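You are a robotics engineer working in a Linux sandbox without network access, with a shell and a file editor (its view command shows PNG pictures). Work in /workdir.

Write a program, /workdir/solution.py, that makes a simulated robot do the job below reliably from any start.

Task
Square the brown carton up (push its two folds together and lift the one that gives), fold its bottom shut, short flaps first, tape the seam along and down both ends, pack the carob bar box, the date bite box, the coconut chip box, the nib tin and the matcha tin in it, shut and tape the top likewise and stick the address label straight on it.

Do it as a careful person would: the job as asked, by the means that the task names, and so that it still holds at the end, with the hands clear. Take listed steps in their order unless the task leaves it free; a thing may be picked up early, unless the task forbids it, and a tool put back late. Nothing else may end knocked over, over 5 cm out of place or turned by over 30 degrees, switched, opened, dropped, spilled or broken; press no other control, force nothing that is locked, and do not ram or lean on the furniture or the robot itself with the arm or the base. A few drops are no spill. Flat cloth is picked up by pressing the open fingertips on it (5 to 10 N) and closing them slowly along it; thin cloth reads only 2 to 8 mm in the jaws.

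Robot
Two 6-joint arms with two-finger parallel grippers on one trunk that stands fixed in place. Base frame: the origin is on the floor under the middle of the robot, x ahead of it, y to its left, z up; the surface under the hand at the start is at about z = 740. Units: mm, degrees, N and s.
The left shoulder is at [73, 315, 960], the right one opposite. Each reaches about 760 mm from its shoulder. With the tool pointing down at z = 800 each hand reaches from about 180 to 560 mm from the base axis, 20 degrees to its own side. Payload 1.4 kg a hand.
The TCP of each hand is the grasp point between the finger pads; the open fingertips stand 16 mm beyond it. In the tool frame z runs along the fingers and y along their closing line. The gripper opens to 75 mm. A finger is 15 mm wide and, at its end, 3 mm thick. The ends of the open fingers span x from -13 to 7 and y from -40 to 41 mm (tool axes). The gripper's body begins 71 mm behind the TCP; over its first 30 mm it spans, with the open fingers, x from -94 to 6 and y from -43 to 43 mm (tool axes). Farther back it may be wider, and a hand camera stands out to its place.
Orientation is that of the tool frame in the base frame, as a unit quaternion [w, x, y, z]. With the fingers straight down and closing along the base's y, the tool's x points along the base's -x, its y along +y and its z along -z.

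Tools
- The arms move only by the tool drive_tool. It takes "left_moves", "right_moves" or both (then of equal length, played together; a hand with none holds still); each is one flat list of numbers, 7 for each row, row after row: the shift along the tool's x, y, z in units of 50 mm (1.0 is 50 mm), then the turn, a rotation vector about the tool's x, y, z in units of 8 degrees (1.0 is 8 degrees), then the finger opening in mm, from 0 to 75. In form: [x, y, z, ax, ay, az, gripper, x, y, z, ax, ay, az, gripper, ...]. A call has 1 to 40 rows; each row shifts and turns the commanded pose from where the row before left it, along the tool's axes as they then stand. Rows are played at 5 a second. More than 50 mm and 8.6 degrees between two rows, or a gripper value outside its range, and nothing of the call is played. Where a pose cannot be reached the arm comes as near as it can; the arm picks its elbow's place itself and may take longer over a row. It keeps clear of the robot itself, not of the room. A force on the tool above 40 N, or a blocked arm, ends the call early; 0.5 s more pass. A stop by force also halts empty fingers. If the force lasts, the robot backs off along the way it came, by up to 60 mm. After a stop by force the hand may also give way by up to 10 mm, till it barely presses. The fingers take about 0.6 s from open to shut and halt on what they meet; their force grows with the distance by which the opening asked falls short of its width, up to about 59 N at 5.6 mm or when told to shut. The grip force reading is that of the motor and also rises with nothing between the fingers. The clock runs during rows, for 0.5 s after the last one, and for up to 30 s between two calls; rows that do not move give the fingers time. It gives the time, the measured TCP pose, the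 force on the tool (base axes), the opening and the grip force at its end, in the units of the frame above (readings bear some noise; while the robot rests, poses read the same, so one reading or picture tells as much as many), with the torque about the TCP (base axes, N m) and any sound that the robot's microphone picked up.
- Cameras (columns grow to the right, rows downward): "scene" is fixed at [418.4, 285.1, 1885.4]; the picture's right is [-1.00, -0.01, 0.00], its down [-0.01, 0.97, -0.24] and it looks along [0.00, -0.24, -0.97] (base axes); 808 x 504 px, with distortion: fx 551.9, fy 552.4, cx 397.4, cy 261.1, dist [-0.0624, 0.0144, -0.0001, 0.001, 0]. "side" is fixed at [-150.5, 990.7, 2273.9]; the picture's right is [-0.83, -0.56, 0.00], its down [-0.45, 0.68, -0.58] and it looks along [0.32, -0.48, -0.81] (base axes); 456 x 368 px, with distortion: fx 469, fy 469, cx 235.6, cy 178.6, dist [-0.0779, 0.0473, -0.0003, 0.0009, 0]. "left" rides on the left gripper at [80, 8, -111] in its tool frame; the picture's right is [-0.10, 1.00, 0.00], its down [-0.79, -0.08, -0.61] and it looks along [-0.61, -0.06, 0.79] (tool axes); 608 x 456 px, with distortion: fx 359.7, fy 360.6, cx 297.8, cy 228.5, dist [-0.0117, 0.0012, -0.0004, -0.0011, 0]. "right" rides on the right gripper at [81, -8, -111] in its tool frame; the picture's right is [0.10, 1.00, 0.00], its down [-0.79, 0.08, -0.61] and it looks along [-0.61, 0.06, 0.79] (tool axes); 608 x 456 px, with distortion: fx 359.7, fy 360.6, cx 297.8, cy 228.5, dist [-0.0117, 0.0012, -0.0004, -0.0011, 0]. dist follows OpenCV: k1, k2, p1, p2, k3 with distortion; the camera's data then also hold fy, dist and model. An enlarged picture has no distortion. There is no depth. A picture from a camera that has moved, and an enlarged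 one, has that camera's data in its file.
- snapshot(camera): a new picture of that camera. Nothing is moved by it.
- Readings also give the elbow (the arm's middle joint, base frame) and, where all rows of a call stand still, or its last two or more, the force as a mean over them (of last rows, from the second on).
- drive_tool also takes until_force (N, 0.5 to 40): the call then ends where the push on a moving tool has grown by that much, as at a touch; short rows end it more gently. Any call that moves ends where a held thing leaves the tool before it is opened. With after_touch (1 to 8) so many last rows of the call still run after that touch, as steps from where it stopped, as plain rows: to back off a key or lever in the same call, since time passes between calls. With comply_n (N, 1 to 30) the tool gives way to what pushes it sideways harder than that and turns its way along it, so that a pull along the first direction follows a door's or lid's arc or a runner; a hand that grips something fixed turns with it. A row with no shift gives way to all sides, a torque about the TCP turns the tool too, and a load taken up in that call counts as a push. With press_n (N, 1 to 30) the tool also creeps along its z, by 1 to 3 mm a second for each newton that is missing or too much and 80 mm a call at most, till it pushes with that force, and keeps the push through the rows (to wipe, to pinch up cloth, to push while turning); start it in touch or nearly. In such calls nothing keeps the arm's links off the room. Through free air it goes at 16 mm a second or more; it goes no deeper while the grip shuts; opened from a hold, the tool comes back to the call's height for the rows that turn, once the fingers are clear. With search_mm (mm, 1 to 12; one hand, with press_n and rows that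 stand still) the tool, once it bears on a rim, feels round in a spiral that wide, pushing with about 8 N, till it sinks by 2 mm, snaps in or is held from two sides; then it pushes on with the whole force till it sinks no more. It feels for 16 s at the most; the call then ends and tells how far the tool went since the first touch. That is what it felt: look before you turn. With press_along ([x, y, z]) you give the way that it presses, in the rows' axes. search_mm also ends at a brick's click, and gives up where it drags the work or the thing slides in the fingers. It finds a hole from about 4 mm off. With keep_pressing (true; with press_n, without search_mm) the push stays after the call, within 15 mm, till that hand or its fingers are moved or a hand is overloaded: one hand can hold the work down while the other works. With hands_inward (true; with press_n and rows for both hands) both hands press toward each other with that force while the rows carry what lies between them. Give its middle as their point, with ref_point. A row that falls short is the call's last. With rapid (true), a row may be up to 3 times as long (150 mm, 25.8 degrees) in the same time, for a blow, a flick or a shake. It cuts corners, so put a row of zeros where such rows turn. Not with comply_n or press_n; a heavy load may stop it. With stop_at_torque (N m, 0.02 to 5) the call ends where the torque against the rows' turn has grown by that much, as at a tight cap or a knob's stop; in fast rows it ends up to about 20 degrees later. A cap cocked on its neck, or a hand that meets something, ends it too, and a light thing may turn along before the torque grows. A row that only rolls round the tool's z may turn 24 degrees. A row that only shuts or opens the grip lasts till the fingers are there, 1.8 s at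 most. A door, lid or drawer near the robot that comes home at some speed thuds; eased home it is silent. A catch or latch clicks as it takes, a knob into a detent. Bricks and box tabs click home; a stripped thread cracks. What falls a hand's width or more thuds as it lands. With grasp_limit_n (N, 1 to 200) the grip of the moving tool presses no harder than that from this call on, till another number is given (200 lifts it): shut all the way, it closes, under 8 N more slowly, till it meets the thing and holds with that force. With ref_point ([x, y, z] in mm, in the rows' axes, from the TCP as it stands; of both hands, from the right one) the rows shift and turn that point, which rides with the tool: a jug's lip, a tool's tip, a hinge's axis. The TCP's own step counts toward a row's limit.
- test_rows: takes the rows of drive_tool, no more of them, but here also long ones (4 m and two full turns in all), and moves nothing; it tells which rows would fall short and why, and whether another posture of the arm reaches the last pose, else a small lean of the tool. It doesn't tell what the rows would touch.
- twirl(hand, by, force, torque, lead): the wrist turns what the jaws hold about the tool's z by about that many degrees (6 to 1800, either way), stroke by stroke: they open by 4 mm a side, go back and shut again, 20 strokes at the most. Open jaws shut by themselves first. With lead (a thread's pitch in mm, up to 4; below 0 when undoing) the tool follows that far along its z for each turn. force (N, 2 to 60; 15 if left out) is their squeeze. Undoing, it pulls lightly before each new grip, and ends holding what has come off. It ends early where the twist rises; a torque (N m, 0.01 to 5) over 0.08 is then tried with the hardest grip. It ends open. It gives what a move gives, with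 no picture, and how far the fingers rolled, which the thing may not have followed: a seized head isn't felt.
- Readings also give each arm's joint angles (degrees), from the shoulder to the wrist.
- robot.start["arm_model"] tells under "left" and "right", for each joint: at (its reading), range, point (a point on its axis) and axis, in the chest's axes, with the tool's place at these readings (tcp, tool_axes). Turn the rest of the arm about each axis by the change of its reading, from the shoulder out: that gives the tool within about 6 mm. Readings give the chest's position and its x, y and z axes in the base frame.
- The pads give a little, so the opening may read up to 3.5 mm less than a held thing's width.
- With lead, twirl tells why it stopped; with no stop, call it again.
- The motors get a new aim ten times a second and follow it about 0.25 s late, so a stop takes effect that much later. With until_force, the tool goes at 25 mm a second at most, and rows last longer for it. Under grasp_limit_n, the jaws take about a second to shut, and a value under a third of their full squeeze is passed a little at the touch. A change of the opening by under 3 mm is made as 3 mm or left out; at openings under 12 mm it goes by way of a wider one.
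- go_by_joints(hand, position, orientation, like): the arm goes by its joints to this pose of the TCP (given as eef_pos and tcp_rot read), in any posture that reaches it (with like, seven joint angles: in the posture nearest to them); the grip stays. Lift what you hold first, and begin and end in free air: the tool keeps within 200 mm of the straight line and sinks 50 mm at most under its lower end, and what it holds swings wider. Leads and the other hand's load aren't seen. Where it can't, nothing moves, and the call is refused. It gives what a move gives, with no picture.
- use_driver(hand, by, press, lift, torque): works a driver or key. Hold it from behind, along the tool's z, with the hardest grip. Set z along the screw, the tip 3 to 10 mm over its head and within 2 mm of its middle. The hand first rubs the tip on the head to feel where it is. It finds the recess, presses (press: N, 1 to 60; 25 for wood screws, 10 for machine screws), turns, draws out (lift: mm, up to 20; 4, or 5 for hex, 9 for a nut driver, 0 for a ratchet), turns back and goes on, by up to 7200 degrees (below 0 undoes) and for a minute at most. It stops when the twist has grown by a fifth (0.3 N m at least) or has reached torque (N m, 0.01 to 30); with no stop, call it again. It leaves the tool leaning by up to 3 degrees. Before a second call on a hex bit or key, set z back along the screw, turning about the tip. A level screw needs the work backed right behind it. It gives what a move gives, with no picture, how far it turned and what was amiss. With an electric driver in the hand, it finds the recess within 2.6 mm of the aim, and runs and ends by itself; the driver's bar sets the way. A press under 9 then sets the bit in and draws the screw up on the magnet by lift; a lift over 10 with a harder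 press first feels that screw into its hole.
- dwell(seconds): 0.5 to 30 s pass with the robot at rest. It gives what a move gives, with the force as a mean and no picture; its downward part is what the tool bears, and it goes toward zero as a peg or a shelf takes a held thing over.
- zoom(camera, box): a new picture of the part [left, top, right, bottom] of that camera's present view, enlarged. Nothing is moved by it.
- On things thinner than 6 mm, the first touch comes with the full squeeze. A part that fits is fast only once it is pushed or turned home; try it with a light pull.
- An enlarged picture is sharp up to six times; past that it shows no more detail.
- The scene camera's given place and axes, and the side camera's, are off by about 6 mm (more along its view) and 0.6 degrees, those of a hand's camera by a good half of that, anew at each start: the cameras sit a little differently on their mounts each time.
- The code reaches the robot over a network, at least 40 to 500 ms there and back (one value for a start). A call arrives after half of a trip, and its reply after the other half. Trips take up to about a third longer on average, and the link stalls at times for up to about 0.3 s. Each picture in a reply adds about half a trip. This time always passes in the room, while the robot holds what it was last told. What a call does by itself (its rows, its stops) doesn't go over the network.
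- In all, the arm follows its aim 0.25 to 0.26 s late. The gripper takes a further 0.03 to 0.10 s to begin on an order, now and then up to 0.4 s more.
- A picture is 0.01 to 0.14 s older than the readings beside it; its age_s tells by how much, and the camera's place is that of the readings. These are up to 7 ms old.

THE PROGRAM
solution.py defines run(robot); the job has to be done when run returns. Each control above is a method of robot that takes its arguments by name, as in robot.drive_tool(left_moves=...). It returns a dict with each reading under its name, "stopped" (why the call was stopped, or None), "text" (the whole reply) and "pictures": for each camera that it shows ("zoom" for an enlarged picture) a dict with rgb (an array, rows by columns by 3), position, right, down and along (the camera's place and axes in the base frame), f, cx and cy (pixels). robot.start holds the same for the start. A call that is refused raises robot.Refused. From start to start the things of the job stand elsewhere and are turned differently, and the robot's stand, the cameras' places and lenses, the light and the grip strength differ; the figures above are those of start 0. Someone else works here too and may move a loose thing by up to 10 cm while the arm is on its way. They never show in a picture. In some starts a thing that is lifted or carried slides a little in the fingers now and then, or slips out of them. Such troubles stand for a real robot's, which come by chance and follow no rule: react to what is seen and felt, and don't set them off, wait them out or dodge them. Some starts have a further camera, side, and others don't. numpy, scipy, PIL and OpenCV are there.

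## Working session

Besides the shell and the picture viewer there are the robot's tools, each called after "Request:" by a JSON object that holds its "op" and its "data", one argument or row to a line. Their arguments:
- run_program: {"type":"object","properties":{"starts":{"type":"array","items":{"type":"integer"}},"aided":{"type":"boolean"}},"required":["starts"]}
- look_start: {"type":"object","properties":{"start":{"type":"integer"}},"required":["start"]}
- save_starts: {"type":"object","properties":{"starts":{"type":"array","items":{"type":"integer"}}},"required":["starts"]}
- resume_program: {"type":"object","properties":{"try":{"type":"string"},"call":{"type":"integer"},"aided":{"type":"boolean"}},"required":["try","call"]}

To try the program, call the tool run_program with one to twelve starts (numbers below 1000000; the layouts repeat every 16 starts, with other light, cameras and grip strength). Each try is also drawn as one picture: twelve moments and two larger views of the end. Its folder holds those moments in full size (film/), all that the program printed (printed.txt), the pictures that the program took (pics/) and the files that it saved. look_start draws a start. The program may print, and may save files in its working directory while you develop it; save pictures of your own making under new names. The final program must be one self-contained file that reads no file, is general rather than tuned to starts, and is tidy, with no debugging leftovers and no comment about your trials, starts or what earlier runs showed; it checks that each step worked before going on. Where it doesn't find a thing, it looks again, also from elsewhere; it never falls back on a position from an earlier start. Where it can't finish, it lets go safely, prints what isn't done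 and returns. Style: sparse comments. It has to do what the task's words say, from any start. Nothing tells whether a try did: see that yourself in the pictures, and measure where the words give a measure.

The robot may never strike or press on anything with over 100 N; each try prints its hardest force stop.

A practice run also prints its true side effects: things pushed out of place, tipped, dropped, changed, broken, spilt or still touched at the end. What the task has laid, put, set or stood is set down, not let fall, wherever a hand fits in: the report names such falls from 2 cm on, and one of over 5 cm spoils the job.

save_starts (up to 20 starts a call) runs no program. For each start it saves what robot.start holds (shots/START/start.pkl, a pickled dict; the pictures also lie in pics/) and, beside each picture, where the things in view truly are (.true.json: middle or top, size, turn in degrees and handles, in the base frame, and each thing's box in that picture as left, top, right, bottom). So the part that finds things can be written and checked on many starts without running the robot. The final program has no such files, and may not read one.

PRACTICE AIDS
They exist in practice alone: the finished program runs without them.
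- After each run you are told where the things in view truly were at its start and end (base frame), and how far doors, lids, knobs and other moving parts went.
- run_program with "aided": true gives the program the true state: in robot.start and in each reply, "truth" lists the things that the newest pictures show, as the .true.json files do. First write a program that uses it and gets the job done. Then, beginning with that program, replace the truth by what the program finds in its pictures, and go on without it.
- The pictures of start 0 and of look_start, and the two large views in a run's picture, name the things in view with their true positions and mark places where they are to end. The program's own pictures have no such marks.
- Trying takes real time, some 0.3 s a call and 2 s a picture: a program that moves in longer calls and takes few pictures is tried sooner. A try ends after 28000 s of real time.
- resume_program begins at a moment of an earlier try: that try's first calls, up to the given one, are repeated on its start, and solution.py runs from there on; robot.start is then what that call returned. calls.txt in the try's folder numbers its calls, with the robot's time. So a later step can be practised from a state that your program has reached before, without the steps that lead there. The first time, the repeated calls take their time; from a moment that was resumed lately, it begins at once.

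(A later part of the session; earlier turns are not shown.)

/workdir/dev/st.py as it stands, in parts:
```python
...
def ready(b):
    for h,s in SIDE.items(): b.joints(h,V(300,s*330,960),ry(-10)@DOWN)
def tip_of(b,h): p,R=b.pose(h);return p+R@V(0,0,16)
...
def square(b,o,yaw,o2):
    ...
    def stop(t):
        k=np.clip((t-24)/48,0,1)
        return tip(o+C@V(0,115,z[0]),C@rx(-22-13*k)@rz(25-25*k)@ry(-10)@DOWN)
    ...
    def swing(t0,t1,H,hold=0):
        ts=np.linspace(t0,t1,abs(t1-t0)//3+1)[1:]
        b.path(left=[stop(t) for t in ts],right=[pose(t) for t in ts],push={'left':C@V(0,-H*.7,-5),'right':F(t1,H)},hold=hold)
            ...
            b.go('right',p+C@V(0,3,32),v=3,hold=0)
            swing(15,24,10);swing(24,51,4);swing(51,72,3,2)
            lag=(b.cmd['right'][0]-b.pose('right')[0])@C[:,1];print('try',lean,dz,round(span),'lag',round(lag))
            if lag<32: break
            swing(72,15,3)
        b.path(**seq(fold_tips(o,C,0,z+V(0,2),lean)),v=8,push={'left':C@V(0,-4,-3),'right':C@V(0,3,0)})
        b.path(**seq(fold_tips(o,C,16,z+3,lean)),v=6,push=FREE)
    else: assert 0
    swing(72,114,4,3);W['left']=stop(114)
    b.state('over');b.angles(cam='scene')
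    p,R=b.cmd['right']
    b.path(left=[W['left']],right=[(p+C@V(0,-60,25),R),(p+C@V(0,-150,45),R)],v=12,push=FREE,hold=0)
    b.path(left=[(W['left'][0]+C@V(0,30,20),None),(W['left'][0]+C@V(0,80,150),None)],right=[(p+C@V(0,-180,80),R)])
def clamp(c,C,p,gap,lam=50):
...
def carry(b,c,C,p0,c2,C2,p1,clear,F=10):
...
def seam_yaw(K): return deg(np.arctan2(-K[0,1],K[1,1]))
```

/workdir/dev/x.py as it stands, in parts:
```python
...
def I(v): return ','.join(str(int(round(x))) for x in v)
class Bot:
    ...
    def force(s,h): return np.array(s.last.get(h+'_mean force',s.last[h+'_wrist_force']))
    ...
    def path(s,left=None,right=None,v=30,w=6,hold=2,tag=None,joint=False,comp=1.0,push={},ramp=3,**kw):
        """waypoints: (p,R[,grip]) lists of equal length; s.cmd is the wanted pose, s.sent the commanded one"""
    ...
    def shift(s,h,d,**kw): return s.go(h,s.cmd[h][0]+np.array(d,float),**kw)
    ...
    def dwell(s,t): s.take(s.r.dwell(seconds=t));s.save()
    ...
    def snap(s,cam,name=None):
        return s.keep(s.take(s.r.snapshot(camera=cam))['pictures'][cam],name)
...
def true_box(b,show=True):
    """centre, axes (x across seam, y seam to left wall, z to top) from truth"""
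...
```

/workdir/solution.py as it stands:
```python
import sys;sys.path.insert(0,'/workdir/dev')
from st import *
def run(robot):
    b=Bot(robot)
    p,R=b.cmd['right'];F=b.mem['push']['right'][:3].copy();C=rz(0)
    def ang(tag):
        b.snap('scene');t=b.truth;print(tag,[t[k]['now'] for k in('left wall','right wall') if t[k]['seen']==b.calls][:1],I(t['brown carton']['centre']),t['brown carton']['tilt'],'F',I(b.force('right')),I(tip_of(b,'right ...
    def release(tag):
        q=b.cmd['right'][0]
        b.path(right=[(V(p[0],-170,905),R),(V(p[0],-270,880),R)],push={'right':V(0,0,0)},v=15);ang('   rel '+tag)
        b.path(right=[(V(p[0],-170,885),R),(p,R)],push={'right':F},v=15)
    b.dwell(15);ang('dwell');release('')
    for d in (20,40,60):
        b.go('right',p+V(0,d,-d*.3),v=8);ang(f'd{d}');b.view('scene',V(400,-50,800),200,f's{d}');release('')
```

Request:
{"op": "resume_program", "data": {
  "try": "026_start9",
  "call": 21,
  "aided": true
}}

```text
start 9: the program crashed; ended at 55 s after 2 calls; force stops 0; side effects: parcel right is still touched; parcel left is still touched; picture: runs/027_start9/film.png
truly, at the start (base frame, mm): brown carton middle [396.0, -24.0, 742.0], turned -99.0 degrees; carob bar box middle [319.0, 270.0, 764.0], turned -92.0 degrees; brown carton inside top [352.0, -18.0, 818.0], turned -99.0 degrees; date bite box middle [399.0, 267.0, 766.0], turned -92.0 degrees; coconut chip box middle [474.0, 265.0, 766.0], turned -92.0 degrees; nib tin middle [547.0, 308.0, 767.0], turned -92.0 degrees; matcha tin middle [544.0, 218.0, 767.0], turned -92.0 degrees; address label middle [749.0, -386.0, 815.0], turned -64.0 degrees; brown carton front bottom flap middle [308.0, -11.0, 742.0], turned to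 0.0 degrees (shut 90.0, open 0.0); brown carton left bottom flap middle [317.0, 23.0, 748.0], turned to 0.0 degrees (shut 90.0, open 0.0); brown carton back bottom flap middle [285.0, -159.0, 751.0], turned to 0.0 degrees (shut 90.0, open 0.0); brown carton left wall middle [401.0, 10.0, 748.0], turned to 2.0 degrees (shut 90.0, open 0.0); brown carton back wall middle [373.0, -172.0, 751.0], turned to 178.0 degrees (shut 90.0, open 0.0); brown carton front top flap middle [484.0, -38.0, 742.0], turned to 0.0 degrees (shut 90.0, open 0.0); brown carton left top flap middle [485.0, -3.0, 748.0], turned to 0.0 degrees (shut 90.0, open 0.0); brown carton back top flap middle [461.0, -186.0, 751.0], turned to 0.0 degrees (shut 90.0, open 0.0)
truly, at the end (base frame, mm): brown carton middle [407.0, -16.0, 744.0], turned -90.0 degrees; carob bar box middle [319.0, 270.0, 764.0], turned -92.0 degrees; brown carton inside top [362.0, -18.0, 820.0], turned -90.0 degrees; date bite box middle [399.0, 267.0, 766.0], turned -92.0 degrees; coconut chip box middle [474.0, 265.0, 766.0], turned -92.0 degrees; nib tin middle [547.0, 308.0, 767.0], turned -92.0 degrees; matcha tin middle [544.0, 218.0, 767.0], turned -92.0 degrees; address label middle [749.0, -386.0, 815.0], turned -64.0 degrees; brown carton left wall middle [406.0, 108.0, 821.0], turned to 100.8 degrees (shut 90.0, open 0.0); brown carton right wall middle [407.0, -115.0, 818.0], turned to 100.8 degrees (shut 90.0, open 0.0); brown carton left bottom flap middle [321.0, 108.0, 821.0], turned to 0.0 degrees (shut 90.0, open 0.0); brown carton back wall middle [406.0, 9.0, 895.0], turned to 79.2 degrees (shut 90.0, open 0.0); brown carton left top flap middle [491.0, 109.0, 821.0], turned to 0.0 degrees (shut 90.0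, open 0.0); brown carton right bottom flap middle [322.0, -116.0, 818.0], turned to -0.0 degrees (shut 90.0, open 0.0); brown carton back bottom flap middle [318.0, 9.0, 895.0], turned to 0.0 degrees (shut 90.0, open 0.0); brown carton back top flap middle [495.0, 10.0, 895.0], turned to 0.0 degrees (shut 90.0, open 0.0)
truly, parts that move: brown carton front bottom flap turns from 90 (shut) to 0 (open) degrees: 0 at the start, 0 to 0.3 on the way, 0.3 at the end; brown carton left bottom flap turns from 90 (shut) to 0 (open) degrees: 0 at the start, 0 to 0 on the way, 0 at the end; brown carton back bottom flap turns from 90 (shut) to 0 (open) degrees: 0 at the start, 0 to 0 on the way, 0 at the end; brown carton left wall turns from 90 (shut) to 0 (open) degrees: 2 at the start, 2 to 100.8 on the way, 100.8 at the end; brown carton back wall turns from 90 (shut) to 0 (open) degrees: 178 at the start, 79.2 to 178 on the way, 79.2 at the end; brown carton front top flap turns from 90 (shut) to 0 (open) degrees: 0 at the start, 0 to 0 on the way, 0 at the end; brown carton left top flap turns from 90 (shut) to 0 (open) degrees: 0 at the start, 0 to 0 on the way, 0 at the end; brown carton back top flap turns from 90 (shut) to 0 (open) degrees: 0 at the start, 0 to 0 on the way, 0 at the end
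resumed at 21 err 1.0
Traceback (most recent call last):
  File "solution.py", line 12, in run
    b.dwell(15);ang('dwell');release('')
                ~~~^^^^^^^^^
  File "solution.py", line 7, in ang
    b.snap('scene');t=b.truth;print(tag,[t[k]['now'] for k in('left wall','right wall') if t[k]['seen']==b.calls][:1],I(t['brown carton']['centre']),t['brown carton']['tilt'],'F',I(b.force('right')),I(tip_of(b,'right')),'L',I(b.force('left')))
                                                                                           ~^^^
KeyError: 'right wall'
```

```bash
cd /workdir; cat >> dev/x.py <<'E'
def wall(b):
    T=b.truth;c=[(T[k]['seen'],T[k]['now'] if k!='back wall' else 180-T[k]['now']) for k in('left wall','right wall','back wall') if k in T]
    return max(c)[1] if c else -1
E
python3 - <<'E'
s=open('solution.py').read()
a=s.index("        b.snap('scene');t=b.truth;");b=s.index("    def release")
s=s[:a]+"        b.snap('scene');t=b.truth.get('brown carton',{'centre':[0],'tilt':0});print(tag,wall(b),I(t['centre']),t['tilt'],'F',I(b.force('right')),I(tip_of(b,'right')),'L',I(b.force('left')))\n"+s[b:]
open('solution.py','w').write(s)
E
```

```text
(no output)
```

Request:
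{"op": "resume_program", "data": {
  "try": "026_start9",
  "call": 21,
  "aided": true
}}

```text
start 9: the program ran to its end; ended at 95 s after 24 calls; force stops 0; side effects: parcel right is still touched; parcel left is still touched; picture: runs/028_start9/film.png
truly, at the start (base frame, mm): brown carton middle [396.0, -24.0, 742.0], turned -99.0 degrees; carob bar box middle [319.0, 270.0, 764.0], turned -92.0 degrees; brown carton inside top [352.0, -18.0, 818.0], turned -99.0 degrees; date bite box middle [399.0, 267.0, 766.0], turned -92.0 degrees; coconut chip box middle [474.0, 265.0, 766.0], turned -92.0 degrees; nib tin middle [547.0, 308.0, 767.0], turned -92.0 degrees; matcha tin middle [544.0, 218.0, 767.0], turned -92.0 degrees; address label middle [749.0, -386.0, 815.0], turned -64.0 degrees; brown carton front bottom flap middle [308.0, -11.0, 742.0], turned to 0.0 degrees (shut 90.0, open 0.0); brown carton left bottom flap middle [317.0, 23.0, 748.0], turned to 0.0 degrees (shut 90.0, open 0.0); brown carton back bottom flap middle [285.0, -159.0, 751.0], turned to 0.0 degrees (shut 90.0, open 0.0); brown carton left wall middle [401.0, 10.0, 748.0], turned to 2.0 degrees (shut 90.0, open 0.0); brown carton back wall middle [373.0, -172.0, 751.0], turned to 178.0 degrees (shut 90.0, open 0.0); brown carton front top flap middle [484.0, -38.0, 742.0], turned to 0.0 degrees (shut 90.0, open 0.0); brown carton left top flap middle [485.0, -3.0, 748.0], turned to 0.0 degrees (shut 90.0, open 0.0); brown carton back top flap middle [461.0, -186.0, 751.0], turned to 0.0 degrees (shut 90.0, open 0.0)
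truly, at the end (base frame, mm): brown carton middle [401.0, -54.0, 745.0], turned -93.0 degrees; carob bar box middle [319.0, 270.0, 764.0], turned -92.0 degrees; brown carton inside top [357.0, -55.0, 822.0], turned -93.0 degrees; date bite box middle [399.0, 267.0, 766.0], turned -92.0 degrees; coconut chip box middle [474.0, 265.0, 766.0], turned -92.0 degrees; nib tin middle [547.0, 308.0, 767.0], turned -92.0 degrees; matcha tin middle [544.0, 218.0, 767.0], turned -92.0 degrees; address label middle [749.0, -386.0, 815.0], turned -64.0 degrees; brown carton left wall middle [408.0, 99.0, 812.0], turned to 126.2 degrees (shut 90.0, open 0.0); brown carton right wall middle [398.0, -123.0, 807.0], turned to 126.2 degrees (shut 90.0, open 0.0); brown carton left bottom flap middle [323.0, 103.0, 812.0], turned to 0.0 degrees (shut 90.0, open 0.0); brown carton right top flap middle [483.0, -127.0, 807.0], turned to -0.0 degrees (shut 90.0, open 0.0); brown carton left top flap middle [493.0, 95.0, 812.0], turned to 1.3 degrees (shut 90.0, open 0.0); brown carton right bottom flap middle [313.0, -120.0, 806.0], turned to -0.0 degrees (shut 90.0, open 0.0); brown carton back wall middle [405.0, 30.0, 873.0], turned to 53.8 degrees (shut 90.0, open 0.0); brown carton back top flap middle [494.0, 26.0, 873.0], turned to 0.0 degrees (shut 90.0, open 0.0)
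truly, parts that move: brown carton front bottom flap turns from 90 (shut) to 0 (open) degrees: 0 at the start, 0 to 0.3 on the way, 0.3 at the end; brown carton left bottom flap turns from 90 (shut) to 0 (open) degrees: 0 at the start, 0 to 0 on the way, 0 at the end; brown carton back bottom flap turns from 90 (shut) to 0 (open) degrees: 0 at the start, 0 to 0 on the way, 0 at the end; brown carton left wall turns from 90 (shut) to 0 (open) degrees: 2 at the start, 2 to 135 on the way, 126.2 at the end; brown carton back wall turns from 90 (shut) to 0 (open) degrees: 178 at the start, 45 to 178 on the way, 53.8 at the end; brown carton front top flap turns from 90 (shut) to 0 (open) degrees: 0 at the start, 0 to 0 on the way, 0 at the end; brown carton left top flap turns from 90 (shut) to 0 (open) degrees: 0 at the start, 0 to 1.5 on the way, 1.3 at the end; brown carton back top flap turns from 90 (shut) to 0 (open) degrees: 0 at the start, 0 to 0 on the way, 0 at the end
resumed at 21 err 1.0
dwell 100.8 407,-16,744 1 F -5,-8,10 411,-102,889 L -1,6,11
   rel  50.7 407,-16,742 0 F 5,4,-1 417,-279,865 L -1,6,12
d20 101.7 407,-18,743 1 F -4,-10,12 416,-94,893 L -1,7,10
   rel  51.4 407,-16,742 0 F 5,4,0 416,-280,865 L -1,7,11
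d40 135.0 404,-54,753 6 F -5,-14,4 409,-70,860 L 0,6,10
   rel  81.1 404,-51,742 0 F 5,4,-1 417,-279,865 L -1,7,11
d60 135.0 403,-60,751 5 F -7,-21,3 410,-77,854 L 0,8,8
   rel  88.4 404,-56,742 0 F 5,4,0 416,-281,865 L 0,7,11
```

```bash
cd /workdir; python3 - <<'E'
s=open('dev/st.py').read()
s=s.replace("""swing(72,114,4,3);W['left']=stop(114)""","""swing(72,114,4);W['left']=stop(114)
    b.shift('right',C@V(0,48,-15),v=6);b.dwell(7)""")
s=s.replace("right=[(p+C@V(0,-60,25),R),(p+C@V(0,-150,45),R)]","right=[(p+C@V(0,-110,35),R),(p+C@V(0,-210,45),R)]").replace("right=[(p+C@V(0,-180,80),R)]","right=[(p+C@V(0,-220,100),R)]")
open('dev/st.py','w').write(s)
E
cat > solution.py <<'E'
import sys;sys.path.insert(0,'/workdir/dev')
from st import *
def run(robot):
    b=Bot(robot);ready(b);b.snap('scene');t=b.truth['brown carton']
    square(b,V(*t['centre'][:2],740),t['yaw']+90,V(410,-25,740))
    c,K=true_box(b);assert wall(b)>75
    carry(b,c+V(0,0,10),rz(seam_yaw(K)),-50,V(380,-40,866),rz(0),34,905)
E
```

```text
(no output)
```

Request:
{"op": "run_program", "data": {
  "starts": [9],
  "aided": true
}}

```text
start 9: the program ran to its end; ended at 80 s after 48 calls; force stops 0; side effects: parcel left bottom is still touched; picture: runs/029_start9/film.png
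truly, at the start (base frame, mm): brown carton middle [396.0, -24.0, 742.0], turned -99.0 degrees; carob bar box middle [319.0, 270.0, 764.0], turned -92.0 degrees; brown carton inside top [352.0, -18.0, 818.0], turned -99.0 degrees; date bite box middle [399.0, 267.0, 766.0], turned -92.0 degrees; coconut chip box middle [474.0, 265.0, 766.0], turned -92.0 degrees; nib tin middle [547.0, 308.0, 767.0], turned -92.0 degrees; matcha tin middle [544.0, 218.0, 767.0], turned -92.0 degrees; address label middle [749.0, -386.0, 815.0], turned -64.0 degrees; brown carton front bottom flap middle [308.0, -11.0, 742.0], turned to 0.0 degrees (shut 90.0, open 0.0); brown carton left bottom flap middle [317.0, 23.0, 748.0], turned to 0.0 degrees (shut 90.0, open 0.0); brown carton back bottom flap middle [285.0, -159.0, 751.0], turned to 0.0 degrees (shut 90.0, open 0.0); brown carton left wall middle [401.0, 10.0, 748.0], turned to 2.0 degrees (shut 90.0, open 0.0); brown carton back wall middle [373.0, -172.0, 751.0], turned to 178.0 degrees (shut 90.0, open 0.0); brown carton front top flap middle [484.0, -38.0, 742.0], turned to 0.0 degrees (shut 90.0, open 0.0); brown carton left top flap middle [485.0, -3.0, 748.0], turned to 0.0 degrees (shut 90.0, open 0.0); brown carton back top flap middle [461.0, -186.0, 751.0], turned to 0.0 degrees (shut 90.0, open 0.0)
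truly, at the end (base frame, mm): brown carton middle [412.0, 11.0, 810.0], turned -97.0 degrees; carob bar box middle [319.0, 270.0, 764.0], turned -92.0 degrees; date bite box middle [399.0, 267.0, 766.0], turned -92.0 degrees; coconut chip box middle [474.0, 265.0, 766.0], turned -92.0 degrees; nib tin middle [547.0, 308.0, 767.0], turned -92.0 degrees; matcha tin middle [544.0, 218.0, 767.0], turned -92.0 degrees; address label middle [749.0, -386.0, 815.0], turned -64.0 degrees; brown carton back wall middle [397.0, -122.0, 885.0], turned to 112.8 degrees (shut 90.0, open 0.0); brown carton left wall middle [415.0, 31.0, 917.0], turned to 67.2 degrees (shut 90.0, open 0.0); brown carton left bottom flap middle [330.0, 40.0, 917.0], turned to 0.3 degrees (shut 90.0, open 0.0); brown carton right wall middle [394.0, -142.0, 777.0], turned to 67.2 degrees (shut 90.0, open 0.0); brown carton back bottom flap middle [308.0, -112.0, 885.0], turned to 0.0 degrees (shut 90.0, open 0.0); brown carton back top flap middle [485.0, -132.0, 885.0], turned to -0.0 degrees (shut 90.0, open 0.0); brown carton front bottom flap middle [324.0, 21.0, 810.0], turned to -0.1 degrees (shut 90.0, open 0.0); brown carton right bottom flap middle [310.0, -132.0, 777.0], turned to -0.0 degrees (shut 90.0, open 0.0); brown carton right top flap middle [479.0, -152.0, 777.0], turned to -0.8 degrees (shut 90.0, open 0.0)
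truly, parts that move: brown carton front bottom flap turns from 90 (shut) to 0 (open) degrees: 0 at the start, -0.1 to 0.1 on the way, -0.1 at the end; brown carton left bottom flap turns from 90 (shut) to 0 (open) degrees: 0 at the start, 0 to 0.5 on the way, 0.3 at the end; brown carton back bottom flap turns from 90 (shut) to 0 (open) degrees: 0 at the start, 0 to 0 on the way, 0 at the end; brown carton left wall turns from 90 (shut) to 0 (open) degrees: 2 at the start, 2 to 135 on the way, 67.2 at the end; brown carton back wall turns from 90 (shut) to 0 (open) degrees: 178 at the start, 45 to 178 on the way, 112.8 at the end; brown carton front top flap turns from 90 (shut) to 0 (open) degrees: 0 at the start, 0 to 0 on the way, 0 at the end; brown carton left top flap turns from 90 (shut) to 0 (open) degrees: 0 at the start, 0 to 1.7 on the way, 1.3 at the end; brown carton back top flap turns from 90 (shut) to 0 (open) degrees: 0 at the start, 0 to 0 on the way, -0 at the end
[push] #16 | l 399,87,759 e-8,-8,2 r2 F-2,27,11 w0 | r 406,-275,767 e-1,17,-1 r3 F0,-29,-4 w0
try -12 5 366 lag 12
[over] #23 | l 400,102,756 e-8,3,1 r3 F-1,6,9 w0 | r 403,-59,874 e-9,-28,16 r8 F-5,-14,5 w0
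     405,-55,753 y-90 t6 fb0.1 lb0 bb0 rb-0 ft0 lt1.5 bt-0 rt-0 lw135 bw45
    box 406,-51,819 seam 0 roll 0 top [100   0   0] n 9 lb0 rb-0 bt-0 lt1 rt-0 lw92 rw92
[pre] #30 | l 395,98,832 e-4,1,-3 r1 F1,1,2 w75 | r 394,-200,833 e-4,-1,-3 r1 F1,-2,2 w75
[pinch] #31 | l 394,62,836 e-4,-11,1 r2 F-2,3,2 w75 | r 385,-161,837 e-12,14,2 r3 F0,-2,4 w75
    box 422,-49,859 seam -11 roll 15 top [ 98 -19   0] n 10 bb0 fb0 lb0 rb-0 lt1 rt-0 lw123 rw123
[up] #34 | l 382,63,922 e-9,-16,7 r4 F-5,0,0 w75 | r 383,-153,924 e-8,16,9 r4 F-5,0,0 w75
    box 407,-55,903 seam -13 roll 29 top [ 98 -13 -15] n 9 bb0 fb0 lb0 rb-0 lt1 rt-0 lw123
[rot] #38 | l 382,68,899 e-4,-16,5 r3 F-7,-1,0 w75 | r 393,-146,922 e8,18,27 r7 F-5,-2,7 w75
    box 408,-41,901 seam -6 roll 37 top [100  -9  -1] n 9 bb0 fb-0 lb0 rb-0 bt-0 rt-1 lw126
[down] #42 | l 376,70,888 e-10,-14,18 r5 F-2,4,6 w75 | r 396,-142,920 e11,22,50 r11 F-2,-3,15 w74
    box 407,-34,896 seam -4 roll 36 top [100  -6  -2] n 10 bb0 fb-0 lb0 rb-0 bt-0 rt-1 lw126 rw126
[off] #46 | l 382,121,872 e-3,-1,-3 r1 F6,0,-2 w75 | r 384,-201,876 e-1,0,1 r1 F4,0,-1 w75
    box 404,-57,845 seam -9 roll 47 top [ 99 -13  -3] n 9 bb0 fb-0 lb0 rb-0 bt-0 lw67 rw67
```

```bash
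cd /workdir && ls && cat dev/core.py && cat dev/x.py && cat dev/st.py && cat solution.py
```

```text
dev
mont.py
p.sh
pics
runs
shots
solution.py
start0
top.py
import numpy as np
import cv2
from scipy.spatial.transform import Rotation as Rot

rad, deg = np.radians, np.degrees
UP = np.array([0.0, 0.0, 1.0])
DOWN = np.diag([-1.0, 1.0, -1.0])
SIDE = {"left": 1, "right": -1}
LOW = np.array([-148, -88, 2, -88, 2, -118.0])
HIGH = np.array([173, 118, 175, 88, 178, 118.0])


def V(*a):
    return np.array(a, float)


def unit(v):
    return np.asarray(v, float) / np.linalg.norm(v)


def turn(axis, angle):
    return Rot.from_rotvec(unit(axis) * rad(angle)).as_matrix()


def rx(a):
    c, s = np.cos(rad(a)), np.sin(rad(a))
    return np.array([[1, 0, 0], [0, c, -s], [0, s, c]])


def ry(a):
    c, s = np.cos(rad(a)), np.sin(rad(a))
    return np.array([[c, 0, s], [0, 1, 0], [-s, 0, c]])


def rz(a):
    c, s = np.cos(rad(a)), np.sin(rad(a))
    return np.array([[c, -s, 0], [s, c, 0], [0, 0, 1]])


def rotvec(R):
    return deg(Rot.from_matrix(R).as_rotvec())


def from_rotvec(v):
    return Rot.from_rotvec(rad(v)).as_matrix()


def wrap(a, period=360.0):
    return (a + period / 2) % period - period / 2


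def tool(z, x):
    """Tool axes with the fingers along z and the camera's side towards x."""
    z = unit(z)
    x = unit(np.asarray(x, float) - z * (z @ x))
    return np.column_stack([x, np.cross(z, x), z])


def ik(hand, p, R):
    """Joint angles for a TCP pose and their least margin to a limit, in degrees."""
    s = SIDE[hand]
    w = p - R @ V(44, 0, 166.3) - V(60, 300 * s, 960)
    yaw = deg(np.arctan2(w[1], w[0]))
    N = rz(-yaw) @ R @ DOWN
    b = deg(np.arcsin(np.clip(-N[1, 2], -1, 1)))
    pitch = deg(np.arctan2(N[0, 2], N[2, 2]))
    c = deg(np.arctan2(N[1, 0], N[1, 1]))
    r = np.hypot(w[0], w[1]) - 20 + 74 * np.sin(rad(pitch))
    h = w[2] + 74 * np.cos(rad(pitch))
    d = np.hypot(r, h)
    dd = np.clip(d, 20, 516.2)
    bend = deg(np.arccos((dd * dd - 264 ** 2 - 252.24 ** 2) / (2 * 264 * 252.24)))
    q2 = deg(np.arctan2(r, h) - np.arccos((dd * dd + 264 ** 2 - 252.24 ** 2) / (2 * 264 * dd)))
    q3 = bend + 13.76
    q = V(-s * yaw, q2, q3, wrap(pitch + 180 - q2 - q3), 90 + s * b, s * c)
    return q, min(np.min(q - LOW), np.min(HIGH - q), (512 - d) / 1.5)


def links(hand, q):
    """Shoulder, elbow, wrist pitch, wrist centre, TCP and tool axes for joint angles."""
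    s = SIDE[hand]
    Z = rz(-s * q[0])
    a = V(60, 300 * s, 960) + Z @ V(20, 0, 0)
    b = a + Z @ ry(q[1]) @ V(0, 0, 264)
    c = b + Z @ ry(q[1] + q[2] - 90) @ V(245, 0, 60)
    P = Z @ ry(q[1] + q[2] + q[3] - 180)
    w = c + P @ V(0, 0, -74)
    R = P @ rx(s * (q[4] - 90)) @ rz(s * q[5]) @ DOWN
    return a, b, c, w, w + R @ V(44, 0, 166.3), R


def project(c, P):
    d = np.asarray(P, float) - c["position"]
    z = np.maximum(d @ c["along"], 1e-3)
    x, y = d @ c["right"] / z, d @ c["down"] / z
    if c.get("dist") is not None:
        k1, k2, p1, p2, k3 = c["dist"]
        r = np.minimum(x * x + y * y, 2.5)
        g = 1 + k1 * r + k2 * r * r + k3 * r ** 3
        x, y = x * g + 2 * p1 * x * y + p2 * (r + 2 * x * x), y * g + p1 * (r + 2 * y * y) + 2 * p2 * x * y
    return np.stack([c["cx"] + c["f"] * x, c["cy"] + c.get("fy", c["f"]) * y], -1)


def rays(c, uv):
    uv = np.asarray(uv, float)
    n = np.stack([(uv[..., 0] - c["cx"]) / c["f"], (uv[..., 1] - c["cy"]) / c.get("fy", c["f"])], -1)
    if c.get("dist") is not None:
        n = cv2.undistortPoints(n.reshape(-1, 1, 2), np.eye(3), np.asarray(c["dist"], float)).reshape(n.shape)
    return n[..., :1] * c["right"] + n[..., 1:] * c["down"] + c["along"]


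def on_plane(c, uv, z):
    d = rays(c, uv)
    return c["position"] + d * ((z - c["position"][2]) / d[..., 2:])


def jacobian(hand, q):
    """TCP velocity (m) and spin for one radian of each joint."""
    p, R = links(hand, q)[4:]
    J = np.zeros((6, 6))
    for i in range(6):
        p1, R1 = links(hand, q + 0.01 * np.eye(6)[i])[4:]
        D = R1 @ R.T
        J[:, i] = np.r_[(p1 - p) / 1000, D[2, 1], D[0, 2], D[1, 0]] / rad(0.01)
    return J
"""experiment harness"""
import sys, pickle, os, re
sys.path.insert(0,'/workdir/dev')
from core import *
from PIL import Image
np.set_printoptions(precision=1,suppress=True,linewidth=200)
def I(v): return ','.join(str(int(round(x))) for x in v)
class Bot:
    calls=-1
    def __init__(s,robot):
        s.r=robot; s.truth={}; s.cmd={}; s.n=0; s.take(robot.start)
        s.grip={h:float(np.clip(robot.start[h+'_gripper_width'],0,75)) for h in SIDE}
        for h in SIDE:
            s.cmd[h]=s.pose(h)
            if robot.start[h+'_finger_force']>8: s.grip[h]=0
        s.sent=dict(s.cmd);s.dir={h:np.zeros(6) for h in SIDE};s.mem={}
        if robot.start['time_s']>0:
            import glob
            flat=lambda k:np.r_[k[0],k[1],k[2]]
            key=flat(s.key());best=(1e9,None)
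            for f in sorted(glob.glob('/workdir/runs/*/state.pkl'))[::-1][:80]:
                with open(f,'rb') as fh:
                    try:
                        while 1:
                            k,v=pickle.load(fh);e=np.abs(flat(k)-key).sum()
                            if e<best[0]-1e-6: best=(e,v)
                    except EOFError: pass
            if best[0]<6: s.cmd,s.sent,s.dir,s.grip,s.calls,s.mem=best[1]
            print('resumed at',s.calls,'err',round(best[0],2))
            assert best[0]<6
    def key(s): return (s.last['time_s'],tuple(s.last['left_eef_pos']),tuple(s.last['right_eef_pos']))
    def save(s):
        with open('state.pkl','ab') as f: pickle.dump((s.key(),(s.cmd,s.sent,s.dir,s.grip,s.calls,s.mem)),f)
    def take(s,r):
        s.calls+=1
        if 'left_eef_pos' in r: s.last=r
        for t in r.get('truth') or []: s.truth[t['name'].replace('brown carton ','')]=dict(t,seen=s.calls)
        return r
    def pose(s,h):
        q=s.last[h+'_tcp_rot']
        return np.array(s.last[h+'_eef_pos']),Rot.from_quat([q[1],q[2],q[3],q[0]]).as_matrix()
    def force(s,h): return np.array(s.last.get(h+'_mean force',s.last[h+'_wrist_force']))
    def state(s,tag='',hs=SIDE):
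        o=f"[{tag}] #{s.calls}"
        for h in hs:
            p,R=s.pose(h);c,C=s.cmd[h]
            o+=f" | {h[0]} {I(p)} e{I(p-c)} r{np.linalg.norm(rotvec(R@C.T)):.0f} F{I(s.force(h))} w{s.last[h+'_gripper_width']:.0f}"
        if s.last.get('stopped'): o+=' STOP '+('touch' if 'as was asked' in s.last['stopped'] else s.last['stopped'][:150])
        for l in s.last['text'].split('\n'):
            if not l.startswith(('left_','right_','chest','time_s','left joints','right joints','truth','stopped','stops so far')): o+=' ## '+l[:200]
        print(o)
    def path(s,left=None,right=None,v=30,w=6,hold=2,tag=None,joint=False,comp=1.0,push={},ramp=3,**kw):
        """waypoints: (p,R[,grip]) lists of equal length; s.cmd is the wanted pose, s.sent the commanded one"""
        W={h:x for h,x in (('left',left),('right',right)) if x}
        n=max(len(x) for x in W.values())
        cur={h:s.cmd[h] for h in W}; g=dict(s.grip); seq=[]
        for i in range(n):
            k=1;T={}
            for h in W:
                x=W[h][min(i,len(W[h])-1)]
                p=cur[h][0] if x[0] is None else np.array(x[0],float);R=cur[h][1] if x[1] is None else x[1]
                if len(x)>2: g[h]=x[2]
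                T[h]=(p,R,rotvec(cur[h][1].T@R))
                k=max(k,int(np.ceil(np.linalg.norm(p-cur[h][0])/v-1e-6)),int(np.ceil(np.linalg.norm(T[h][2])/w-1e-6)))
            for j in range(1,k+1):
                row={}
                for h in W:
                    p0,R0=cur[h];p,R,rv=T[h]
                    if joint:
                        q0=ik(h,p0,R0)[0];row[h]=(*links(h,q0+(ik(h,p,R)[0]-q0)*j/k)[4:],g[h])
                    else: row[h]=(p0+(p-p0)*j/k,R0@from_rotvec(rv*j/k),g[h])
                seq.append(row)
            for h in W: cur[h]=T[h][:2]
        seq+=[seq[-1]]*hold
        for h in W:
            m=[ik(h,*x[h][:2])[1] for x in seq]
            if min(m)<0: x=seq[int(np.argmin(m))][h];print('  !! reach',h,round(min(m),1),x[0],ik(h,*x[:2])[0])
        sent=dict(s.sent);d=dict(s.dir);q0={h:ik(h,*s.cmd[h])[0] for h in W};rows=[]
        w0=dict(s.mem.setdefault('push',{h:np.zeros(6) for h in SIDE}))
        for h,x in push.items(): s.mem['push'][h]=np.r_[x,np.zeros(6)][:6]
        for i,row in enumerate(seq):
            to={};k=1
            for h in W:
                q=ik(h,*row[h][:2])[0];d[h]=np.clip(d[h]+(q-q0[h])/0.12,-1,1);q0[h]=q
                f=V(.27,.95+.003*(np.hypot(*(links(h,q)[3][:2]-V(60,300*SIDE[h])))-330),.87,.72,.6,.55)
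                wr=w0[h]+(s.mem['push'][h]-w0[h])*min(1,(i+1)/min(ramp,len(seq)))
                ff=deg(jacobian(h,q).T@wr/V(78,80,80,28,11,10)) if wr.any() else 0
                to[h]=links(h,np.clip(q+ff+comp*f*d[h],LOW+3,HIGH-3))[4:]
                k=max(k,int(np.linalg.norm(to[h][0]-sent[h][0])/49)+1,int(np.linalg.norm(rotvec(sent[h][1].T@to[h][1]))/8.4)+1)
            for j in range(k):
                o={}
                for h in W:
                    dp=(to[h][0]-sent[h][0])/(k-j);rv=rotvec(sent[h][1].T@to[h][1])/(k-j)
                    r=list(sent[h][1].T@dp/50)+list(rv/8)+[row[h][2]]
                    new=(sent[h][0]+dp,sent[h][1]@from_rotvec(rv))
                    o[h]=(np.round(r,7),sent[h],new,row[h][:2],d[h]);sent[h]=new
                rows.append(o)
        ok=True
        for a in range(0,len(rows),40):
            part=rows[a:a+40]
            r=s.take(s.r.drive_tool(**{h+'_moves':[float(x) for o in part for x in o[h][0]] for h in W},**kw))
            m=re.search(r'in row (\d+)',r['stopped'] or '');k=min(int(m.group(1)),len(part))-1 if m else -1
            for h in W:
                row,s0,s1,want,dd=part[k][h];s.sent[h]=s1;s.cmd[h]=want;s.dir[h]=dd;s.grip[h]=row[6]
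                if r['stopped'] or 'press_n' in kw or 'comply_n' in kw:
                    p,R=s.pose(h);e=s1[0]-s0[0]
                    if r['stopped'] and e@e>1e-6 and 'on the row' in r['stopped']: s.sent[h]=(s0[0]+e*((p-s0[0])@e)/(e@e),s1[1])
                    else: s.sent[h]=(p,R)
                    s.cmd[h]=(p,want[1])
            s.save()
            if 'out of reach' in r['text']:
                s.state('REACH',W)
                for h in W: s.joints(h,*s.pose(h))
                return False
            if r['stopped']: ok=False;break
        if tag or not ok: s.state(tag or 'stopped',W)
        return ok
    def go(s,h,p=None,R=None,g=None,**kw):
        return s.path(**{h:[(p,R) if g is None else (p,R,g)]},**kw)
    def shift(s,h,d,**kw): return s.go(h,s.cmd[h][0]+np.array(d,float),**kw)
    def joints(s,h,p,R):
        q=Rot.from_matrix(R).as_quat()
        s.take(s.r.go_by_joints(hand=h,position=[float(x) for x in p],orientation=[float(q[3]),*map(float,q[:3])]))
        s.cmd[h]=s.sent[h]=(np.array(p,float),R);s.dir[h]=np.zeros(6);s.save()
    def dwell(s,t): s.take(s.r.dwell(seconds=t));s.save()
    def keep(s,p,name):
        if name:
            Image.fromarray(p['rgb']).save(name+'.png');pickle.dump((p,dict(s.truth),{k:v for k,v in s.last.items() if k not in('pictures','truth')}),open(name+'.pkl','wb'))
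        return p
    def snap(s,cam,name=None):
        return s.keep(s.take(s.r.snapshot(camera=cam))['pictures'][cam],name)
    def zoom(s,cam,box,name=None):
        return s.keep(s.take(s.r.zoom(camera=cam,box=[int(x) for x in box]))['pictures']['zoom'],name)
    def view(s,cam,P,r,name=None):
        if not hasattr(s,'cams'): s.cams={}
        if cam in SIDE: s.cams[cam]=s.snap(cam)
        if cam not in s.cams: s.cams[cam]=s.r.start.get('pictures',{}).get(cam) or s.snap(cam)
        c=s.cams[cam];uv=project(c,P);k=r*c['f']/((np.array(P)-c['position'])@c['along']);H,Wd=c['rgb'].shape[:2]
        return s.zoom(cam,[max(0,uv[0]-k),max(0,uv[1]-k),min(Wd,uv[0]+k),min(H,uv[1]+k)],name)
    def angles(s,tag='',cam=None):
        if cam: s.snap(cam)
        t=s.truth.get('brown carton')
        print('   ',tag,f"{I(t['centre'])} y{t['yaw']:.0f} t{t['tilt']}" if t else '',' '.join(''.join(w[0] for w in k.split()[:2])+f"{t['now']:.3g}" for k,t in sorted(s.truth.items(),key=lambda x:x[0].split()[1:2]) if 'now' in t and t.get('seen',0)>=s.calls-3))
def look_at(cam,target,hand='right',up=(1,0,0)):
    """tool pose that puts the hand camera at cam looking at target"""
    al=V(-.61,0,.79);a=unit(np.array(target,float)-cam)
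    A=tool(a,-np.array(up,float));B=tool(al,V(1,0,0))
    R=A@B.T
    return np.array(cam,float)-R@V(80,0,-111),R
def aim(hand,target,dirn,dist,xs,off=8):
    """tool pose whose camera sees target along dirn, off degrees from tool z; best roll among xs"""
    best=None
    for x in xs:
        R=tool(dirn,np.array(x,float))@ry(off)
        p=np.array(target,float)-unit(dirn)*dist-R@V(80,0,-111)
        m=ik(hand,p,R)[1]
        if best is None or m>best[0]: best=(m,p,R)
    return best
def tip(p,R,g=None):
    return (np.array(p,float)-R@V(0,0,16),R)+(() if g is None else (g,))
def parts(b,cam='scene'):
    if cam:b.snap(cam)
    return {k:np.array(t['centre']) for k,t in b.truth.items() if t['seen']>=b.calls-1 and 'centre' in t}
def true_box(b,show=True):
    """centre, axes (x across seam, y seam to left wall, z to top) from truth"""
    b.snap('scene');b.snap('side');P=parts(b,None);T=b.truth
    M={'brown carton':V(-76.5,0,0),'back wall':V(76.5,0,0),'left wall':V(0,111.5,0),'right wall':V(0,-111.5,0)}
    for e,s in(('top',1),('bottom',-1)):
        for n,d in(('front',V(-1,0,0)),('back',V(1,0,0)),('left',V(0,1,0)),('right',V(0,-1,0))):
            k=f'{n} {e} flap'
            if k in P: a=rad(T[k]['now']);M[k]=d*(V(76.5,111.5,0)-36*np.sin(a))+V(0,0,s*(51+36*np.cos(a)))
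    ks=[k for k in M if k in P];A=np.array([M[k] for k in ks]);B=np.array([P[k] for k in ks])
    U,S,Vt=np.linalg.svd((B-B.mean(0)).T@(A-A.mean(0)));R=U@Vt;d=np.linalg.det(R)
    c=B.mean(0)-R@A.mean(0)
    if show:print('    box',I(c),'seam',round(deg(np.arctan2(-R[0,1],R[1,1]))),'roll',round(deg(np.arcsin(R[2,1]))),'top',np.round(R[:,2]*100).astype(int),'n',len(ks),' '.join(''.join(w[0] for w in k.split()[:2])+f"{T[k]['now']:.0f}" for k in sorted(ks,key=lambda x:x.split()[1:2]+[x]) if 'now' in T[k] and k not in('back wall',)))
    return c,R
def wall(b):
    T=b.truth;c=[(T[k]['seen'],T[k]['now'] if k!='back wall' else 180-T[k]['now']) for k in('left wall','right wall','back wall') if k in T]
    return max(c)[1] if c else -1
from x import *
def seq(*L): return {h:[x[h] for x in L] for h in L[0]}
def inward(C,F,down=0): return {h:C@V(0,-s*F,-down) for h,s in SIDE.items()}
FREE={h:V(0,0,0) for h in SIDE}
def ready(b):
    for h,s in SIDE.items(): b.joints(h,V(300,s*330,960),ry(-10)@DOWN)
def tip_of(b,h): p,R=b.pose(h);return p+R@V(0,0,16)
def fold_tips(o,C,gap,z,lean=10):
    return {'left':tip(o+C@V(0,115+gap,z[0]),C@rx(-22)@rz(25)@ry(-10)@DOWN,0),'right':tip(o+C@V(0,-265-gap,z[1]),C@rx(-lean)@rz(-25*(lean<0))@ry(-10)@DOWN,0)}
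def seat(b,o,C,lean=10):
    b.path(**seq(fold_tips(o,C,14,(25,25),lean)),hold=0)
    b.path(**seq(fold_tips(o,C,14,(-4,-4),lean)),v=12)
    return V(*[tip_of(b,h)[2]-740 for h in SIDE])
def square(b,o,yaw,o2):
    C=rz(yaw)
    b.path(**seq(fold_tips(o,C,15,(150,150))),joint=True,hold=0)
    z=seat(b,o,C)
    b.path(**seq(fold_tips(o,C,0,z+1)),v=4,hold=3,ramp=6,push=inward(C,7))
    b.path(**seq(fold_tips(o,C,0,z+14)),v=7,hold=0)
    o,C=o2,rz(0)
    b.path(**seq(fold_tips(o,C,0,z+14),fold_tips(o,C,0,z+3)),v=12,w=3,push=inward(C,7))
    b.path(**seq(fold_tips(o,C,14,z+3)),v=4,push=FREE,ramp=4)
    arc=lambda t:C@V(0,-150*np.cos(rad(t)),150*np.sin(rad(t)))
    def pose(t):
        d=deg(np.arctan2(150*np.sin(rad(t)),220+150*np.cos(rad(t))))
        R=C@rx(-max(8,d-8))@ry(-10-t/9)@DOWN
        return (c+arc(t)+R@V(0,0,np.clip((t-15)*.7,0,20)-16),R)
    def stop(t):
        k=np.clip((t-24)/48,0,1)
        return tip(o+C@V(0,115,z[0]),C@rx(-22-13*k)@rz(25-25*k)@ry(-10)@DOWN)
    F=lambda t,H:H*C@unit(V(0,220+150*np.cos(rad(t)),-150*np.sin(rad(t))))
    def swing(t0,t1,H,hold=0):
        ts=np.linspace(t0,t1,abs(t1-t0)//3+1)[1:]
        b.path(left=[stop(t) for t in ts],right=[pose(t) for t in ts],push={'left':C@V(0,-H*.7,-5),'right':F(t1,H)},hold=hold)
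    for lean,dz in [(-12,5),(-12,4),(10,0),(-12,6),(-12,5),(10,0)]:
        z=seat(b,o,C,lean);z[1]+=dz
        if dz: b.path(**seq(fold_tips(o,C,14,z,lean)),v=3)
        b.path(**seq(fold_tips(o,C,0,z,lean)),v=4,push={'left':C@V(0,-4,-3),'right':C@V(0,3,0)})
        b.path(**seq(fold_tips(o,C,0,z,lean)),hold=3,push={'left':C@V(0,-12,-6),'right':C@V(0,13,0)})
        span=np.linalg.norm(tip_of(b,'left')-tip_of(b,'right'));W=fold_tips(o,C,0,z,lean);opened=False
        if span>352:
            b.path(**seq(fold_tips(o,C,0,z+V(0,8),lean)),v=2,hold=3,ramp=6,push={'left':C@V(0,-30,-13),'right':C@V(0,35,0)},tag='push')
            p,R=W['right'][:2];c=o+C@V(0,-113,z[1]-dz)
            b.go('right',p+C@V(0,3,32),v=3,hold=0)
            swing(15,24,10);swing(24,51,4);swing(51,72,3,2)
            lag=(b.cmd['right'][0]-b.pose('right')[0])@C[:,1];print('try',lean,dz,round(span),'lag',round(lag))
            if lag<32: break
            swing(72,15,3)
        b.path(**seq(fold_tips(o,C,0,z+V(0,2),lean)),v=8,push={'left':C@V(0,-4,-3),'right':C@V(0,3,0)})
        b.path(**seq(fold_tips(o,C,16,z+3,lean)),v=6,push=FREE)
    else: assert 0
    swing(72,114,4);W['left']=stop(114)
    b.shift('right',C@V(0,48,-15),v=6);b.dwell(7)
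    b.state('over');b.angles(cam='scene')
    p,R=b.cmd['right']
    b.path(left=[W['left']],right=[(p+C@V(0,-110,35),R),(p+C@V(0,-210,45),R)],v=12,push=FREE,hold=0)
    b.path(left=[(W['left'][0]+C@V(0,30,20),None),(W['left'][0]+C@V(0,80,150),None)],right=[(p+C@V(0,-220,100),R)])
def clamp(c,C,p,gap,lam=50):
    return {h:tip(c+C@V(0,s*(114+gap),0),C@ry(p)@rx(-s*lam)@DOWN@rz(-90*s),75) for h,s in SIDE.items()}
def carry(b,c,C,p0,c2,C2,p1,clear,F=10):
    b.path(**seq(clamp(c+V(0,0,110),C,p0*.6,35)),joint=True,hold=0)
    assert b.path(**seq(clamp(c,C,p0,22)),tag='pre')
    b.path(**seq(clamp(c,C,p0,-2)),v=5,hold=5,push=inward(C,F),ramp=9,tag='pinch');true_box(b)
    m=(c+c2)/2;m[2]=clear
    b.path(**seq(clamp(c+V(0,0,25),C,p0,-2),clamp(m,C2,(p0+p1)/2,-2)),v=12,w=4,push=inward(C2,F),tag='up');true_box(b);b.view('scene',c,260,f's{b.calls}')
    b.path(**seq(clamp(c2+V(0,0,20),C2,p1,-2)),v=12,w=4,tag='rot');true_box(b);b.view('scene',c,260,f's{b.calls}')
    b.path(**seq(clamp(c2+V(0,0,-5),C2,p1,-2)),v=6,tag='down');true_box(b)
    b.path(**seq(clamp(c2+V(0,0,-5),C2,p1,5)),v=3,hold=3,ramp=5,push=FREE)
    b.path(**seq(clamp(c2,C2,p1*.8,35)),v=10,tag='off');true_box(b)
def seam_yaw(K): return deg(np.arctan2(-K[0,1],K[1,1]))
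import sys;sys.path.insert(0,'/workdir/dev')
from st import *
def run(robot):
    b=Bot(robot);ready(b);b.snap('scene');t=b.truth['brown carton']
    square(b,V(*t['centre'][:2],740),t['yaw']+90,V(410,-25,740))
    c,K=true_box(b);assert wall(b)>75
    carry(b,c+V(0,0,10),rz(seam_yaw(K)),-50,V(380,-40,866),rz(0),34,905)
```

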